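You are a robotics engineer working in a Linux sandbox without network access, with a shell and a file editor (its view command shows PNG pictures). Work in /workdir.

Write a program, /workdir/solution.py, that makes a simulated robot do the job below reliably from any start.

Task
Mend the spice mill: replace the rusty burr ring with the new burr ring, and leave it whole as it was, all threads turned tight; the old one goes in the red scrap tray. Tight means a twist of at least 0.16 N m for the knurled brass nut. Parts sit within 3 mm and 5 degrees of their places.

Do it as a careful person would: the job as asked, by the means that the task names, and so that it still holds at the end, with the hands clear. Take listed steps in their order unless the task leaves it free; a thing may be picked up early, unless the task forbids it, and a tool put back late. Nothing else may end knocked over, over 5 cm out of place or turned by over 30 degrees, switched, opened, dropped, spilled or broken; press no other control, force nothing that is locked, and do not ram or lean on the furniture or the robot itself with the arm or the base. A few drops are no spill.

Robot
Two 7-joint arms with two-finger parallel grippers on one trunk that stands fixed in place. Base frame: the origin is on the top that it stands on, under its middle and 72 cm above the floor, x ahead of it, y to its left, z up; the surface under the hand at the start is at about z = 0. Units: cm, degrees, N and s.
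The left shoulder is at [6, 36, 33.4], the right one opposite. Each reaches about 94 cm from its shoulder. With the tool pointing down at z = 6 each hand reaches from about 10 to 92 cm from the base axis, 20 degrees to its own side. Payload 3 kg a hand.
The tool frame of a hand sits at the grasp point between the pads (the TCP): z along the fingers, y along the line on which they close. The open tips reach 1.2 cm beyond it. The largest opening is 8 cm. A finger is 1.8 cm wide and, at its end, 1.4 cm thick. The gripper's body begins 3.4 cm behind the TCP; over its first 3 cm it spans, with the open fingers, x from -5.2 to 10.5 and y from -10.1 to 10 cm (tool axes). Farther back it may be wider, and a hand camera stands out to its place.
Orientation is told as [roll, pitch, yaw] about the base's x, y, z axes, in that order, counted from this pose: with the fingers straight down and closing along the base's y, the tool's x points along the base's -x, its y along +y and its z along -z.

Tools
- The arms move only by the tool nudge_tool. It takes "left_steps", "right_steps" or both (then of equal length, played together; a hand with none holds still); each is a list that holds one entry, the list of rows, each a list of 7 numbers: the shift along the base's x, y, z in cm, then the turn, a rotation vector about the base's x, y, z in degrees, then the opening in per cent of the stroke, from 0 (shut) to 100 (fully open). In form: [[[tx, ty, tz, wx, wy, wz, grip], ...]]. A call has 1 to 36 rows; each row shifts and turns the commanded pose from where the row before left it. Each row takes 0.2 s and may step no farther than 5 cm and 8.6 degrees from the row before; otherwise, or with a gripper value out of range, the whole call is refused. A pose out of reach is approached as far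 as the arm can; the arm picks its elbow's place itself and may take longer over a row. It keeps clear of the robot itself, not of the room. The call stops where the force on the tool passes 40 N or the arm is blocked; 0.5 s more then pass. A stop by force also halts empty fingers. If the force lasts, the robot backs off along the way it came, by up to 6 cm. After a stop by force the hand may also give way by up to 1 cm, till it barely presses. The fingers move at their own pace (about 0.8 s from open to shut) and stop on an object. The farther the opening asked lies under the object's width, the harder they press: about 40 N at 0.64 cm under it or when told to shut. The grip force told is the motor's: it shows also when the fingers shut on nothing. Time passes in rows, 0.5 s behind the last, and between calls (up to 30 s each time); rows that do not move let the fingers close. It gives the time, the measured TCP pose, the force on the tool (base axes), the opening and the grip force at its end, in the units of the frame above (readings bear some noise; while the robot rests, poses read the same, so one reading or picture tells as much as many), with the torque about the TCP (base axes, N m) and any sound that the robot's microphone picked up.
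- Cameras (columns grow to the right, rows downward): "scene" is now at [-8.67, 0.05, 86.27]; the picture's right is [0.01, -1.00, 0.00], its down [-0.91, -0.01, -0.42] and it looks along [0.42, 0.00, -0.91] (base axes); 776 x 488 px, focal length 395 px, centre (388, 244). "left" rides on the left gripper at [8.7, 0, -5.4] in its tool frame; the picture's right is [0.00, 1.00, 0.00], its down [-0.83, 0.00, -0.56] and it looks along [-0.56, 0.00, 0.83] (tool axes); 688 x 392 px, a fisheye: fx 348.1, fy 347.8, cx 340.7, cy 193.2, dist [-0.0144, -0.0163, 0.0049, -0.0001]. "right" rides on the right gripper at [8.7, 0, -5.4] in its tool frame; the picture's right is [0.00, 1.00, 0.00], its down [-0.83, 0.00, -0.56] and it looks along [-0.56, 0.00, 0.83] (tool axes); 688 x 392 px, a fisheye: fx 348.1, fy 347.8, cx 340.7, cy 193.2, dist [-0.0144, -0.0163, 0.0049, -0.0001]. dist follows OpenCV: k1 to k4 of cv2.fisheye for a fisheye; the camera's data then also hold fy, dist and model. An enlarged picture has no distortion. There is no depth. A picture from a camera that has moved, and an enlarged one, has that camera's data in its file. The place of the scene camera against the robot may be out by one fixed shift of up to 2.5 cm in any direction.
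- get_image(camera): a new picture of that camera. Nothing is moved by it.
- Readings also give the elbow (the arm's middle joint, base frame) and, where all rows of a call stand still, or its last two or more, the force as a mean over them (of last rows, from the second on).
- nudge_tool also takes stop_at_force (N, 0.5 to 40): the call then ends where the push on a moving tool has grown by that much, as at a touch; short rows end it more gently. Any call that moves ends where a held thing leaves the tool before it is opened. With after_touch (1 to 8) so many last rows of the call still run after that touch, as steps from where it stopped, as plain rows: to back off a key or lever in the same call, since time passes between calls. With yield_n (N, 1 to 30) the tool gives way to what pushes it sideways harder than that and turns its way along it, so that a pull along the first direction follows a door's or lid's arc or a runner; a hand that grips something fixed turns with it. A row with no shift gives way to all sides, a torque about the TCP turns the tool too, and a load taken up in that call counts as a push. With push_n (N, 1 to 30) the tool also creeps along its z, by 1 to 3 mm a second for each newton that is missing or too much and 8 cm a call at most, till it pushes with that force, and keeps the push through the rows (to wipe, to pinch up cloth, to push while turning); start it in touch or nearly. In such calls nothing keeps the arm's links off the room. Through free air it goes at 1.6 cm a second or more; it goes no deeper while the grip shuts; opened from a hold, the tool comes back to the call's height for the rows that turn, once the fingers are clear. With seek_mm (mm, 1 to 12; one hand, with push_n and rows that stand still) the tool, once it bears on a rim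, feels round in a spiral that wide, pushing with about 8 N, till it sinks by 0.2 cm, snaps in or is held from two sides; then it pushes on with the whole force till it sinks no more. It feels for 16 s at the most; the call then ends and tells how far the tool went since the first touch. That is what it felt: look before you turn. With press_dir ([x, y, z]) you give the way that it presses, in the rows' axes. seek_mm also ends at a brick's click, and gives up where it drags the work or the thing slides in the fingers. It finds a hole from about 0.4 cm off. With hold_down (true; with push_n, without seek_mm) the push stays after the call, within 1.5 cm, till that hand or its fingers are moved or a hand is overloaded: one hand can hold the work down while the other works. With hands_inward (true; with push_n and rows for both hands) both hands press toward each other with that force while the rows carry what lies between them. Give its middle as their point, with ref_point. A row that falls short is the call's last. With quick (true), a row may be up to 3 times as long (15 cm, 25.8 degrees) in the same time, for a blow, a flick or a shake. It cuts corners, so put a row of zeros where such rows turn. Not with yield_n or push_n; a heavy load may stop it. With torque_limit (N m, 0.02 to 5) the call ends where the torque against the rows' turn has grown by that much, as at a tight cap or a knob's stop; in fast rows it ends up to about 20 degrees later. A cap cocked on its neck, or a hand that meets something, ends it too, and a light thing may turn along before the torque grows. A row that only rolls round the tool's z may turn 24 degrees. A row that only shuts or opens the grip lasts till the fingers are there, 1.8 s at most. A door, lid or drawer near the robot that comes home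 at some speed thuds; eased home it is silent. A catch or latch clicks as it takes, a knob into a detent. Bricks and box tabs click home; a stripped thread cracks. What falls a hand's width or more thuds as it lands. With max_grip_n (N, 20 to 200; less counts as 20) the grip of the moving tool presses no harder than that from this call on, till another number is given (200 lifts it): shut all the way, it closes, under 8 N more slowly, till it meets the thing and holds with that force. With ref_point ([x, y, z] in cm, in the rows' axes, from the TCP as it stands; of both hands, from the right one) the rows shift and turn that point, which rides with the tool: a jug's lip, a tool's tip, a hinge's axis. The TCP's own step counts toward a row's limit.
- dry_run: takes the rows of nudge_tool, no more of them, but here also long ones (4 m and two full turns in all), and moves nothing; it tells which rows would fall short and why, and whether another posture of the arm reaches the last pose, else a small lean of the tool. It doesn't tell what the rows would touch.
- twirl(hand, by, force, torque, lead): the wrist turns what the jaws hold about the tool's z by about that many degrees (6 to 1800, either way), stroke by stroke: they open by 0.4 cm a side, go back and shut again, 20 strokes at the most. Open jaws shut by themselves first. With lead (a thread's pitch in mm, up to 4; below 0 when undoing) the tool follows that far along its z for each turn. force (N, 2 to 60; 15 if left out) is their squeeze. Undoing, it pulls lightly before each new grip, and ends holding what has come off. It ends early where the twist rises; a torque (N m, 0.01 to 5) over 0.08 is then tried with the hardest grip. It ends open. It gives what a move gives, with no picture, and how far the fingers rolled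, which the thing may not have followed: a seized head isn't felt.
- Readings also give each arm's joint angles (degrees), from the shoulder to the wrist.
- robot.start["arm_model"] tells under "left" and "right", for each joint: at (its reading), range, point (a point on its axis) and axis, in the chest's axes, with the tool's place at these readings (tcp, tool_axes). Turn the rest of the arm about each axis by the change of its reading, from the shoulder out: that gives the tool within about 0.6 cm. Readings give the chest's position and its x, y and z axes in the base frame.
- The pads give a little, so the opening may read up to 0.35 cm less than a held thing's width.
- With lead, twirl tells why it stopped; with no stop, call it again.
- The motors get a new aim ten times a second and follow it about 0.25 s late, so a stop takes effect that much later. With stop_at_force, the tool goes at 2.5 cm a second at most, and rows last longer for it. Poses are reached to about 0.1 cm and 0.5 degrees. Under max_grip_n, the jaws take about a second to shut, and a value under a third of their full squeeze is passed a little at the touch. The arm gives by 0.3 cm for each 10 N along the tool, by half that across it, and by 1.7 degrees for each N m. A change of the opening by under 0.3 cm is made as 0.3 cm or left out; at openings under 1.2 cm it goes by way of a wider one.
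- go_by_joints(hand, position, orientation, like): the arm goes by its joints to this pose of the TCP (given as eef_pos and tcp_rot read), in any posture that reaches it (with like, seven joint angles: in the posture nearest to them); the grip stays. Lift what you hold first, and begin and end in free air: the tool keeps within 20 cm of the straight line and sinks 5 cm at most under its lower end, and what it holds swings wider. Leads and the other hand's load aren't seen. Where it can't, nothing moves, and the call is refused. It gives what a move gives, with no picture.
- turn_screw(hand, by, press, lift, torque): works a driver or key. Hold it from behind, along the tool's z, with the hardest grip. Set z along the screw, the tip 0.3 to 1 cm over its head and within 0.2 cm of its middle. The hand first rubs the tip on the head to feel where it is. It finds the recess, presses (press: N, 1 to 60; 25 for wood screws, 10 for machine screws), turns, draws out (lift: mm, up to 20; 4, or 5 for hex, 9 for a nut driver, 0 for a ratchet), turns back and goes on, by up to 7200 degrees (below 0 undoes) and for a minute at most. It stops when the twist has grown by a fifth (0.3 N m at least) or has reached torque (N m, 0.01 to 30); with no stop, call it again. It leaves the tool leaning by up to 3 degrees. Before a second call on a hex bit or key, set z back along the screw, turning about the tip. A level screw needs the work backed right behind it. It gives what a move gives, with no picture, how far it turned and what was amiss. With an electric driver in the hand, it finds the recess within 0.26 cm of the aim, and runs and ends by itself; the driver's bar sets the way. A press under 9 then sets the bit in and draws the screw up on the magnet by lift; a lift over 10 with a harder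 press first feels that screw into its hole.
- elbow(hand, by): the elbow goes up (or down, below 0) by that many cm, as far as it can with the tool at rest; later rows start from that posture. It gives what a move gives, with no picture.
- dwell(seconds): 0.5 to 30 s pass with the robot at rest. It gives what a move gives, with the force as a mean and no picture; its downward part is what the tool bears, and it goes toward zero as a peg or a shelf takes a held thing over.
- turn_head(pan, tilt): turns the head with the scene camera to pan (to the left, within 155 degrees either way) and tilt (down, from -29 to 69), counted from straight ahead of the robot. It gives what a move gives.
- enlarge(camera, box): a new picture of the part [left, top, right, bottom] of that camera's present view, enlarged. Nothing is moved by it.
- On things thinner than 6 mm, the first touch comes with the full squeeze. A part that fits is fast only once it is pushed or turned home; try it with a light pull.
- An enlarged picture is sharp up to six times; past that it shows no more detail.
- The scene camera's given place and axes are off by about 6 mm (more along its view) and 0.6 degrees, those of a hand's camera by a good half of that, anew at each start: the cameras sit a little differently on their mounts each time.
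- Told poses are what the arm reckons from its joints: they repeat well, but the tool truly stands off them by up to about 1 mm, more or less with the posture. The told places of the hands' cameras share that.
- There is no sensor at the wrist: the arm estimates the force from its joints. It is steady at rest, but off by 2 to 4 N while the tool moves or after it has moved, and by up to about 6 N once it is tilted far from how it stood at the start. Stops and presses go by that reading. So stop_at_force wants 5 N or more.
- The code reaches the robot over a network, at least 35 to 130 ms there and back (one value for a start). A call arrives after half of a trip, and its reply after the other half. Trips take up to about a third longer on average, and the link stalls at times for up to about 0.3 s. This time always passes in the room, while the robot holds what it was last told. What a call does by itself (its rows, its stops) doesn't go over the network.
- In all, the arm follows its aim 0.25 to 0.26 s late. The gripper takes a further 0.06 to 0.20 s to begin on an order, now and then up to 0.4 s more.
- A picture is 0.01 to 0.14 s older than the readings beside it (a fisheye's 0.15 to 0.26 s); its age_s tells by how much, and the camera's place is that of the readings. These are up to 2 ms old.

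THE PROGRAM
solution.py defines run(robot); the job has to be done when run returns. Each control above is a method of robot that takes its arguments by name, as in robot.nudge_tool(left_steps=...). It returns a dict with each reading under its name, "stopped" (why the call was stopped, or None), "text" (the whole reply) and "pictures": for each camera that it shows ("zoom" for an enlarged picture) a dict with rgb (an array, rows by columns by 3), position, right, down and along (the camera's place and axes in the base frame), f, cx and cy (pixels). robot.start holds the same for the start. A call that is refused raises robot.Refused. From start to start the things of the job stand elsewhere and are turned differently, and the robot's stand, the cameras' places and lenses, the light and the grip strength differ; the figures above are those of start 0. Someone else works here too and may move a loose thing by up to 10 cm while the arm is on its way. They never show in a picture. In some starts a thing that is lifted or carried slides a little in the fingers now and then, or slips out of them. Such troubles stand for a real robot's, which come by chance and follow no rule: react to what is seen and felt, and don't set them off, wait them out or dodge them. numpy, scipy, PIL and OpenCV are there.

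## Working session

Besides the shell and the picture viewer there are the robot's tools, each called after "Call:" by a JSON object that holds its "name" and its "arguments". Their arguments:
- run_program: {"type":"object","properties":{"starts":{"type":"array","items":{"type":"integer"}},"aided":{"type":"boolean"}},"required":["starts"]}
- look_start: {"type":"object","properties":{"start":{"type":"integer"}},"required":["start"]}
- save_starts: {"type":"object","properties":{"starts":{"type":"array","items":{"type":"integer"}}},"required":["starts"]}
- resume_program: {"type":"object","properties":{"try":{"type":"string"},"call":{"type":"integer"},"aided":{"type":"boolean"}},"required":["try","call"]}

Start 0 reads:
time: 0.0
left_eef_pos: [45.46, 30.15, 41.34]
left_tcp_rot: [0.0, 0.0, 0.0]
left_contact_force: [0.0, 0.0, 0.0]
left_moment: [0.0, 0.0, 0.0]
left_finger_gap: 8.0
left_grasp_force: 0.1
left_joint angles: [6.7, -29.0, 1.5, 135.5, 0.7, 73.5, 7.8]
left_elbow: [-2.09, 36.69, 65.0]
right_eef_pos: [62.13, -17.22, 41.32]
right_tcp_rot: [0.0, 0.0, 0.0]
right_contact_force: [0.0, 0.0, 0.0]
right_moment: [0.0, 0.0, 0.0]
right_finger_gap: 8.0
right_grasp_force: 0.0
right_joint angles: [13.6, 5.4, 5.2, 99.8, -0.5, 74.8, 18.9]
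right_elbow: [16.68, -32.69, 64.1]
chest position: [0.02, -0.02, 33.4]
chest axes: [[1.0, 0.0, 0.0], [0.0, 1.0, 0.0], [0.0, 0.0, 1.0]]
head pan, tilt: [0.4, 65.3]
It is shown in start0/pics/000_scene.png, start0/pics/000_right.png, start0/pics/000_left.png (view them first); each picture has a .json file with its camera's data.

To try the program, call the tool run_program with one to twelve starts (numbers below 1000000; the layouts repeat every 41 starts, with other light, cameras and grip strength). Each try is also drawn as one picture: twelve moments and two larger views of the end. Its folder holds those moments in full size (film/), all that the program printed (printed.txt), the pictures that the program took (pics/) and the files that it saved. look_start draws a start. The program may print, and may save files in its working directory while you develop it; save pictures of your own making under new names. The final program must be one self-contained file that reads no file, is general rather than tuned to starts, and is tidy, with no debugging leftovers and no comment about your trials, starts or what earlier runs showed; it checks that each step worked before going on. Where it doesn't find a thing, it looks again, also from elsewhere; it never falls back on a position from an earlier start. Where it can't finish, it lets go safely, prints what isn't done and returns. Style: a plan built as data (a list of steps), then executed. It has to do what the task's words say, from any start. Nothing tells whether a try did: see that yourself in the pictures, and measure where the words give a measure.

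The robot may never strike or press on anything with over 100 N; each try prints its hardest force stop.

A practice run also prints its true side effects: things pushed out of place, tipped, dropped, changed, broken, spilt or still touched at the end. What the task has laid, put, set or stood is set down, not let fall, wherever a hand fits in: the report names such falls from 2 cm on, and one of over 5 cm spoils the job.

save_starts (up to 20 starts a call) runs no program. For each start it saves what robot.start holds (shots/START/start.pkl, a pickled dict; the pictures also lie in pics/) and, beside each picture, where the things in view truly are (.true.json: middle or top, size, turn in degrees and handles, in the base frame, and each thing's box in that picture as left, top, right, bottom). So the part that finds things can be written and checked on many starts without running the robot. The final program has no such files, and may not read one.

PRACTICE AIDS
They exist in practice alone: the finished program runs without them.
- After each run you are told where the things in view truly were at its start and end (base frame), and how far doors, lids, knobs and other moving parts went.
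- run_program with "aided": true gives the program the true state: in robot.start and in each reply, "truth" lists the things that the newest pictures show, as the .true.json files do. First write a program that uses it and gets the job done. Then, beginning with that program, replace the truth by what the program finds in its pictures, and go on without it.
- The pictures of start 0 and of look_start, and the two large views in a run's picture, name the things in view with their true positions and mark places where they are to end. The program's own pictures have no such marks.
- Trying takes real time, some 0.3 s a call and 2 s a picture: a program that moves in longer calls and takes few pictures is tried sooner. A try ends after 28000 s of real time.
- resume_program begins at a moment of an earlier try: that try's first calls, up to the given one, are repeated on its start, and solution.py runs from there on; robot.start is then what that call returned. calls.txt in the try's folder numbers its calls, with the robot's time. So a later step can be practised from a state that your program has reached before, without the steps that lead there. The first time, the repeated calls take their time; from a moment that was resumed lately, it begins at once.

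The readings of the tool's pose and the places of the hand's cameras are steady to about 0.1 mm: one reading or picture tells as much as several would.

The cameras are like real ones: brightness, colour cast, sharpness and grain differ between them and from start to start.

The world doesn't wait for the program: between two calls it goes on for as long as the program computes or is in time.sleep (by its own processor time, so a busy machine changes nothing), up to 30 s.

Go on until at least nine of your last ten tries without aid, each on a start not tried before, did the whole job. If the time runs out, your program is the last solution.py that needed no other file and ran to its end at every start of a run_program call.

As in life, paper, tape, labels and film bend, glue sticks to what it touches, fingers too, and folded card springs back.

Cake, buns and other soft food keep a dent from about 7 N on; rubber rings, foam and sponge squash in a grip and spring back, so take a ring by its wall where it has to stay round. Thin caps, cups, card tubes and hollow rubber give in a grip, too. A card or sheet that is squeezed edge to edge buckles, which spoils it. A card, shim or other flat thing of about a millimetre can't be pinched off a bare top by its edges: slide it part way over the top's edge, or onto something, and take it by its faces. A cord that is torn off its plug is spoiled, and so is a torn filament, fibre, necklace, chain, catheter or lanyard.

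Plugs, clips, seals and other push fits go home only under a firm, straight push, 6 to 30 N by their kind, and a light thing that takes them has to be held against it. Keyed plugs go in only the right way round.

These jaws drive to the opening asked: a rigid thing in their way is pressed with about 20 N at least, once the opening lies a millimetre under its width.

```bash
cd /workdir; ls -laR . | head -50; cat start0/pics/*.json; nproc; free -g; python3 -c "import cv2, numpy, scipy; print(cv2.__version__, numpy.__version__, scipy.__version__)"; pip list 2>/dev/null
```

```text
.:
total 16
drwxr-xr-x  4 agent agent 4096 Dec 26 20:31 .
drwxr-xr-x 22 root  root  4096 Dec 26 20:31 ..
drwxr-xr-x  2 agent agent 4096 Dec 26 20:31 pics
drwxr-xr-x  3 agent agent 4096 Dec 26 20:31 start0

./pics:
total 8
drwxr-xr-x 2 agent agent 4096 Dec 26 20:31 .
drwxr-xr-x 4 agent agent 4096 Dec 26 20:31 ..

./start0:
total 12
drwxr-xr-x 3 agent agent 4096 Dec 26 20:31 .
drwxr-xr-x 4 agent agent 4096 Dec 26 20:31 ..
drwxr-xr-x 2 agent agent 4096 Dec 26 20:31 pics

./start0/pics:
total 1308
drwxr-xr-x 2 agent agent   4096 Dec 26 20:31 .
drwxr-xr-x 3 agent agent   4096 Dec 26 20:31 ..
-rw-r--r-- 1 agent agent    268 Jan  1  1970 000_left.json
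-rw-r--r-- 1 agent agent 407190 Jan  1  1970 000_left.png
-rw-r--r-- 1 agent agent    269 Jan  1  1970 000_right.json
-rw-r--r-- 1 agent agent 337100 Jan  1  1970 000_right.png
-rw-r--r-- 1 agent agent    190 Jan  1  1970 000_scene.json
-rw-r--r-- 1 agent agent 566143 Jan  1  1970 000_scene.png
{"position": [36.82, 30.13, 46.78], "right": [-0.0011, 1.0, 0.0012], "down": [0.8257, 0.0002, 0.564], "along": [0.564, 0.0016, -0.8257], "f": 348.1, "cx": 340.7, "cy": 193.2, "fy": 347.8, "dist": [-0.0144, -0.0163, 0.0049, -0.0001], "model": "fisheye", "age_s": 0.232}{"position": [53.32, -17.1, 46.66], "right": [-0.0007, 1.0, 0.0008], "down": [0.8257, 0.0001, 0.5642], "along": [0.5642, 0.001, -0.8257], "f": 348.1, "cx": 340.7, "cy": 193.2, "fy": 347.8, "dist": [-0.0144, -0.0163, 0.0049, -0.0001], "model": "fisheye", "age_s": 0.182}{"position": [-8.67, 0.05, 86.27], "right": [0.0066, -1.0, 0.0], "down": [-0.9081, -0.006, -0.4186], "along": [0.4186, 0.0028, -0.9082], "f": 394.9, "cx": 388.0, "cy": 244.0, "age_s": 0.014}2
               total        used        free      shared  buff/cache   available
Mem:               3           0           3           0           0           3
Swap:              0           0           0
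4.12.0 2.3.5 1.16.1
```

View /workdir/start0/pics/000_scene.png

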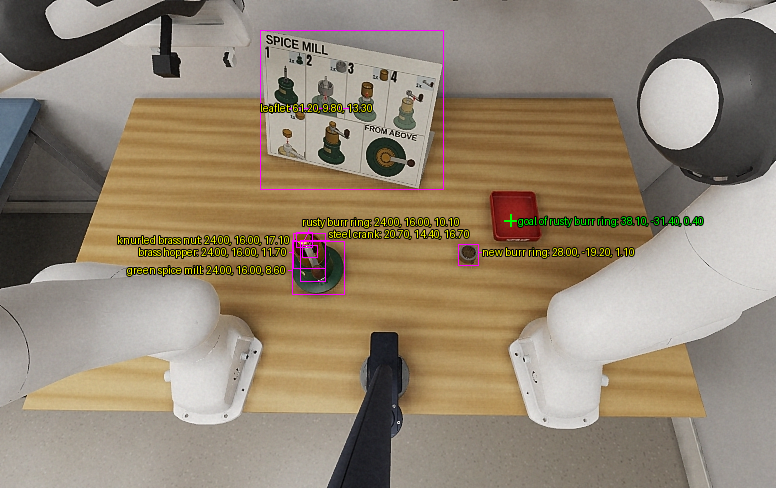

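View /workdir/start0/pics/000_right.png

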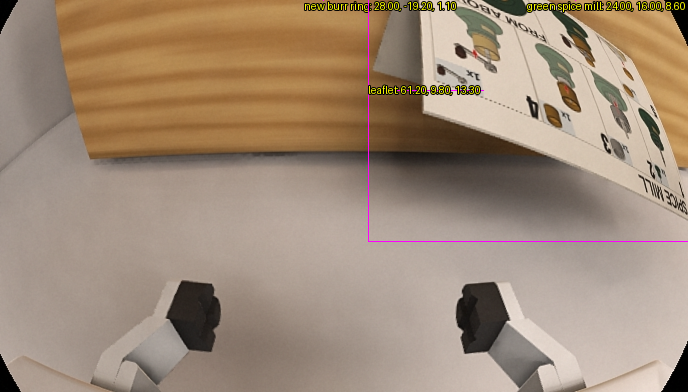

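View /workdir/start0/pics/000_left.png

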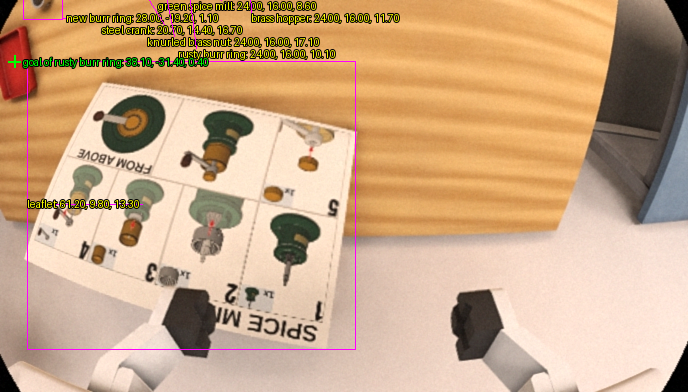

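Call:
{"name": "save_starts", "arguments": {"starts": [0,1,2,3,4,5,6,7,8,9,10,11,12,13,14,15,16,17,18,19]}}

```text
shots/0: start.pkl, pics/000_scene.true.json, pics/000_right.true.json, pics/000_left.true.json
shots/1: start.pkl, pics/000_scene.true.json, pics/000_right.true.json, pics/000_left.true.json
shots/2: start.pkl, pics/000_scene.true.json, pics/000_right.true.json, pics/000_left.true.json
shots/3: start.pkl, pics/000_scene.true.json, pics/000_right.true.json, pics/000_left.true.json
shots/4: start.pkl, pics/000_scene.true.json, pics/000_right.true.json, pics/000_left.true.json
shots/5: start.pkl, pics/000_scene.true.json, pics/000_right.true.json, pics/000_left.true.json
shots/6: start.pkl, pics/000_scene.true.json, pics/000_right.true.json, pics/000_left.true.json
shots/7: start.pkl, pics/000_scene.true.json, pics/000_right.true.json, pics/000_left.true.json
shots/8: start.pkl, pics/000_scene.true.json, pics/000_right.true.json, pics/000_left.true.json
shots/9: start.pkl, pics/000_scene.true.json, pics/000_right.true.json, pics/000_left.true.json
shots/10: start.pkl, pics/000_scene.true.json, pics/000_right.true.json, pics/000_left.true.json
shots/11: start.pkl, pics/000_scene.true.json, pics/000_right.true.json, pics/000_left.true.json
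shots/12: start.pkl, pics/000_scene.true.json, pics/000_right.true.json, pics/000_left.true.json
shots/13: start.pkl, pics/000_scene.true.json, pics/000_right.true.json, pics/000_left.true.json
shots/14: start.pkl, pics/000_scene.true.json, pics/000_right.true.json, pics/000_left.true.json
shots/15: start.pkl, pics/000_scene.true.json, pics/000_right.true.json, pics/000_left.true.json
shots/16: start.pkl, pics/000_scene.true.json, pics/000_right.true.json, pics/000_left.true.json
shots/17: start.pkl, pics/000_scene.true.json, pics/000_right.true.json, pics/000_left.true.json
shots/18: start.pkl, pics/000_scene.true.json, pics/000_right.true.json, pics/000_left.true.json
shots/19: start.pkl, pics/000_scene.true.json, pics/000_right.true.json, pics/000_left.true.json
```

Call:
{"name": "look_start", "arguments": {"start": 1}}

```text
time: 0.0
left_eef_pos: [44.55, 50.14, 37.59]
left_tcp_rot: [0.0, 0.0, 0.0]
left_contact_force: [0.0, 0.0, 0.0]
left_moment: [0.0, 0.0, 0.0]
left_finger_gap: 8.01
left_grasp_force: 0.0
left_joint angles: [-18.2, -25.9, -1.7, 138.5, -0.8, 67.4, -19.4]
left_elbow: [-0.1, 34.19, 65.39]
right_eef_pos: [48.51, -0.89, 40.17]
right_tcp_rot: [0.0, 0.0, 0.0]
right_contact_force: [0.0, 0.0, 0.0]
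right_moment: [0.0, 0.0, 0.0]
right_finger_gap: 8.01
right_grasp_force: 0.0
right_joint angles: [34.9, -1.7, 4.5, 110.3, 0.2, 71.5, 39.4]
right_elbow: [11.61, -31.29, 65.2]
chest position: [-0.03, 0.0, 33.4]
chest axes: [[1.0, 0.0, 0.0], [0.0, 1.0, 0.0], [0.0, 0.0, 1.0]]
head pan, tilt: [-11.0, 59.5]
pictures: runs/002_start1/pics/000_scene.png, runs/002_start1/pics/000_right.png, runs/002_start1/pics/000_left.png
```

```bash
cd /workdir; ls shots/0 shots/0/pics; cat shots/0/pics/000_scene.true.json; echo; python3 -c "
import pickle
d=pickle.load(open('shots/0/start.pkl','rb'))
for k,v in d.items():
    if k=='pictures':
        for c,p in v.items(): print(c,{a:(b if a!='rgb' else b.shape) for a,b in p.items()})
    else: print(k,repr(v))
"
```

```text
shots/0:
pics
start.pkl

shots/0/pics:
000_left.json
000_left.png
000_left.true.json
000_right.json
000_right.png
000_right.true.json
000_scene.json
000_scene.png
000_scene.true.json
{"time_s": 0.0, "things": [{"name": "green spice mill", "centre": [24.0, 16.0, 8.6], "size": [12.0, 12.0, 17.3], "yaw": -154.0, "tilt": 0, "foot_top_z": [0.0, 17.3], "box": [292, 241, 344, 294]}, {"name": "new burr ring", "centre": [28.0, -19.2, 1.1], "size": [4.2, 4.9, 2.2], "yaw": -64.0, "tilt": 0, "foot_top_z": [0.0, 2.3], "box": [458, 244, 478, 265]}, {"name": "brass hopper", "centre": [24.0, 16.0, 11.7], "size": [5.8, 5.8, 5.3], "yaw": -154.0, "tilt": 0, "foot_top_z": [9.0, 14.3], "box": [293, 233, 325, 268]}, {"name": "steel crank", "centre": [20.7, 14.4, 16.7], "size": [10.0, 2.6, 3.8], "yaw": -154.0, "tilt": 0, "foot_top_z": [14.8, 18.6], "box": [300, 240, 325, 281]}, {"name": "knurled brass nut", "centre": [24.0, 16.0, 17.1], "size": [2.8, 2.8, 1.9], "yaw": -154.0, "tilt": 0, "foot_top_z": [16.2, 18.1], "box": [296, 232, 312, 247]},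 {"name": "rusty burr ring", "centre": [24.0, 16.0, 10.1], "size": [4.2, 4.9, 2.2], "yaw": -154.0, "tilt": 0, "foot_top_z": [9.0, 11.3], "box": [302, 245, 317, 257]}, {"name": "scrap", "top": [38.1, -31.4, 0.4], "size": [10.4, 12.4], "yaw": -90.0}, {"name": "leaflet", "centre": [61.2, 9.8, 13.3], "size": [42.0, 19.3, 26.5], "yaw": -105.0, "tilt": 0, "foot_top_z": [0.0, 26.5], "box": [260, 30, 443, 189]}]}
stopped None
text 'time: 0.0\nleft_eef_pos: [45.46, 30.15, 41.34]\nleft_tcp_rot: [0.0, 0.0, 0.0]\nleft_contact_force: [0.0, 0.0, 0.0]\nleft_moment: [0.0, 0.0, 0.0]\nleft_finger_gap: 8.0\nleft_grasp_force: 0.1\nleft_joint angles: [6.7, -29.0, 1.5, 135.5, 0.7, 73.5, 7.8]\nleft_elbow: [-2.09, 36.69, 65.0]\nright_eef_pos: [62.13, -17.22, 41.32]\nright_tcp_rot: [0.0, 0.0, 0.0]\nright_contact_force: [0.0, 0.0, 0.0]\nright_moment: [0.0, 0.0, 0.0]\nright_finger_gap: 8.0\nright_grasp_force: 0.0\nright_joint angles: [13.6, 5.4, 5.2, 99.8, -0.5, 74.8, 18.9]\nright_elbow: [16.68, -32.69, 64.1]\nchest position: [0.02, -0.02, 33.4]\nchest axes: [[1.0, 0.0, 0.0], [0.0, 1.0, 0.0], [0.0, 0.0, 1.0]]\nhead pan, tilt: [0.4, 65.3]'
time 0.0
left_eef_pos [45.46, 30.15, 41.34]
left_tcp_rot [0.0, 0.0, 0.0]
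left_contact_force [0.0, 0.0, 0.0]
left_moment [0.0, 0.0, 0.0]
left_finger_gap 8.0
left_grasp_force 0.1
left_joint angles [6.7, -29.0, 1.5, 135.5, 0.7, 73.5, 7.8]
left_elbow [-2.09, 36.69, 65.0]
right_eef_pos [62.13, -17.22, 41.32]
right_tcp_rot [0.0, 0.0, 0.0]
right_contact_force [0.0, 0.0, 0.0]
right_moment [0.0, 0.0, 0.0]
right_finger_gap 8.0
right_grasp_force 0.0
right_joint angles [13.6, 5.4, 5.2, 99.8, -0.5, 74.8, 18.9]
right_elbow [16.68, -32.69, 64.1]
chest position [0.02, -0.02, 33.4]
chest axes [[1.0, 0.0, 0.0], [0.0, 1.0, 0.0], [0.0, 0.0, 1.0]]
head pan, tilt [0.4, 65.3]
scene {'position': array([-8.670e+00,  5.000e-02,  8.627e+01]), 'right': array([ 0.0066, -1.    ,  0.    ]), 'down': array([-0.9081, -0.006 , -0.4186]), 'along': array([ 0.4186,  0.0028, -0.9082]), 'f': 394.9, 'cx': 388.0, 'cy': 244.0, 'age_s': 0.014, 'rgb': (488, 776, 3)}
right {'position': array([ 53.32, -17.1 ,  46.66]), 'right': array([-7.e-04,  1.e+00,  8.e-04]), 'down': array([8.257e-01, 1.000e-04, 5.642e-01]), 'along': array([ 0.5642,  0.001 , -0.8257]), 'f': 348.1, 'cx': 340.7, 'cy': 193.2, 'fy': 347.8, 'dist': array([-0.0144, -0.0163,  0.0049, -0.0001]), 'model': 'fisheye', 'age_s': 0.182, 'rgb': (392, 688, 3)}
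left {'position': array([36.82, 30.13, 46.78]), 'right': array([-0.0011,  1.    ,  0.0012]), 'down': array([8.257e-01, 2.000e-04, 5.640e-01]), 'along': array([ 0.564 ,  0.0016, -0.8257]), 'f': 348.1, 'cx': 340.7, 'cy': 193.2, 'fy': 347.8, 'dist': array([-0.0144, -0.0163,  0.0049, -0.0001]), 'model': 'fisheye', 'age_s': 0.232, 'rgb': (392, 688, 3)}
arm_model {'left': {'at': [6.67, -28.98, 1.49, 135.5, 0.73, 73.46, 7.78], 'range': [[-164.0, 164.0], [-99.0, 99.0], [-164.0, 164.0], [6.0, 174.0], [-164.0, 164.0], [-33.0, 179.0], [-209.0, 119.0]], 'point': [[6.0, 36.0, 0.0], [6.0, 36.0, 0.0], [-9.2, 37.78, 27.65], [-2.06, 36.73, 31.64], [36.72, 31.33, 28.63], [36.72, 31.33, 28.63], [45.44, 30.15, 17.93]], 'axis': [[0.0, 0.0, -1.0], [0.1162, 0.9932, 0.0], [0.4812, -0.0563, -0.8748], [0.1387, 0.9903, 0.0126], [-0.9499, 0.1295, 0.2845], [0.1351, 0.9908, 0.0003], [-0.0002, -0.0003, 1.0]], 'slides': [False, False, False, False, False, False, False], 'tcp': [45.45, 30.15, 7.93], 'tool_axes': [[-1.0, -0.0003, -0.0002], [-0.0003, 1.0, 0.0003], [0.0002, 0.0003, -1.0]]}, 'right': {'at': [13.59, 5.39, 5.16, 99.78, -0.5, 74.85, 18.86], 'range': [[-164.0, 164.0], [-99.0, 99.0], [-164.0, 164.0], [6.0, 174.0], [-164.0, 164.0], [-33.0, 179.0], [-209.0, 119.0]], 'point': [[6.0, -36.0, 0.0], [6.0, -36.0, 0.0], [8.88, -35.3, 31.46], [16.66, -32.66, 30.69], [53.8, -20.05, 28.62], [53.8, -20.05, 28.62], [62.13, -17.21, 17.92]], 'axis': [[0.0, 0.0, 1.0], [-0.2349, 0.972, 0.0], [0.0912, 0.0221, 0.9956], [-0.321, 0.947, 0.0084], [0.9134, 0.312, -0.2613], [-0.3232, 0.9463, 0.0001], [0.0001, 0.0001, -1.0]], 'slides': [False, False, False, False, False, False, False], 'tcp': [62.13, -17.21, 7.92], 'tool_axes': [[-1.0, 0.0001, -0.0001], [0.0001, 1.0, 0.0001], [0.0001, 0.0001, -1.0]]}}
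```

View /workdir/runs/002_start1/pics/000_scene.png

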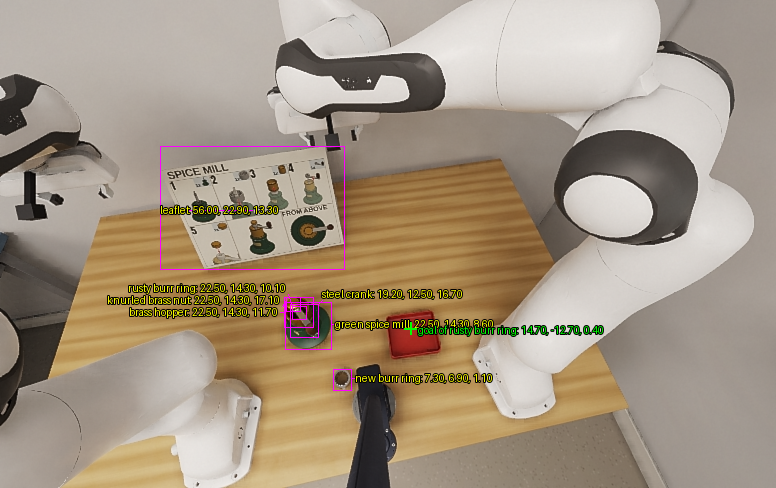

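Call:
{"name": "save_starts", "arguments": {"starts": [20,21,22,23,24,25,26,27,28,29,30,31,32,33,34,35,36,37,38,39]}}

```text
shots/20: start.pkl, pics/000_scene.true.json, pics/000_right.true.json, pics/000_left.true.json
shots/21: start.pkl, pics/000_scene.true.json, pics/000_right.true.json, pics/000_left.true.json
shots/22: start.pkl, pics/000_scene.true.json, pics/000_right.true.json, pics/000_left.true.json
shots/23: start.pkl, pics/000_scene.true.json, pics/000_right.true.json, pics/000_left.true.json
shots/24: start.pkl, pics/000_scene.true.json, pics/000_right.true.json, pics/000_left.true.json
shots/25: start.pkl, pics/000_scene.true.json, pics/000_right.true.json, pics/000_left.true.json
shots/26: start.pkl, pics/000_scene.true.json, pics/000_right.true.json, pics/000_left.true.json
shots/27: start.pkl, pics/000_scene.true.json, pics/000_right.true.json, pics/000_left.true.json
shots/28: start.pkl, pics/000_scene.true.json, pics/000_right.true.json, pics/000_left.true.json
shots/29: start.pkl, pics/000_scene.true.json, pics/000_right.true.json, pics/000_left.true.json
shots/30: start.pkl, pics/000_scene.true.json, pics/000_right.true.json, pics/000_left.true.json
shots/31: start.pkl, pics/000_scene.true.json, pics/000_right.true.json, pics/000_left.true.json
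shots/32: start.pkl, pics/000_scene.true.json, pics/000_right.true.json, pics/000_left.true.json
shots/33: start.pkl, pics/000_scene.true.json, pics/000_right.true.json, pics/000_left.true.json
shots/34: start.pkl, pics/000_scene.true.json, pics/000_right.true.json, pics/000_left.true.json
shots/35: start.pkl, pics/000_scene.true.json, pics/000_right.true.json, pics/000_left.true.json
shots/36: start.pkl, pics/000_scene.true.json, pics/000_right.true.json, pics/000_left.true.json
shots/37: start.pkl, pics/000_scene.true.json, pics/000_right.true.json, pics/000_left.true.json
shots/38: start.pkl, pics/000_scene.true.json, pics/000_right.true.json, pics/000_left.true.json
shots/39: start.pkl, pics/000_scene.true.json, pics/000_right.true.json, pics/000_left.true.json
```

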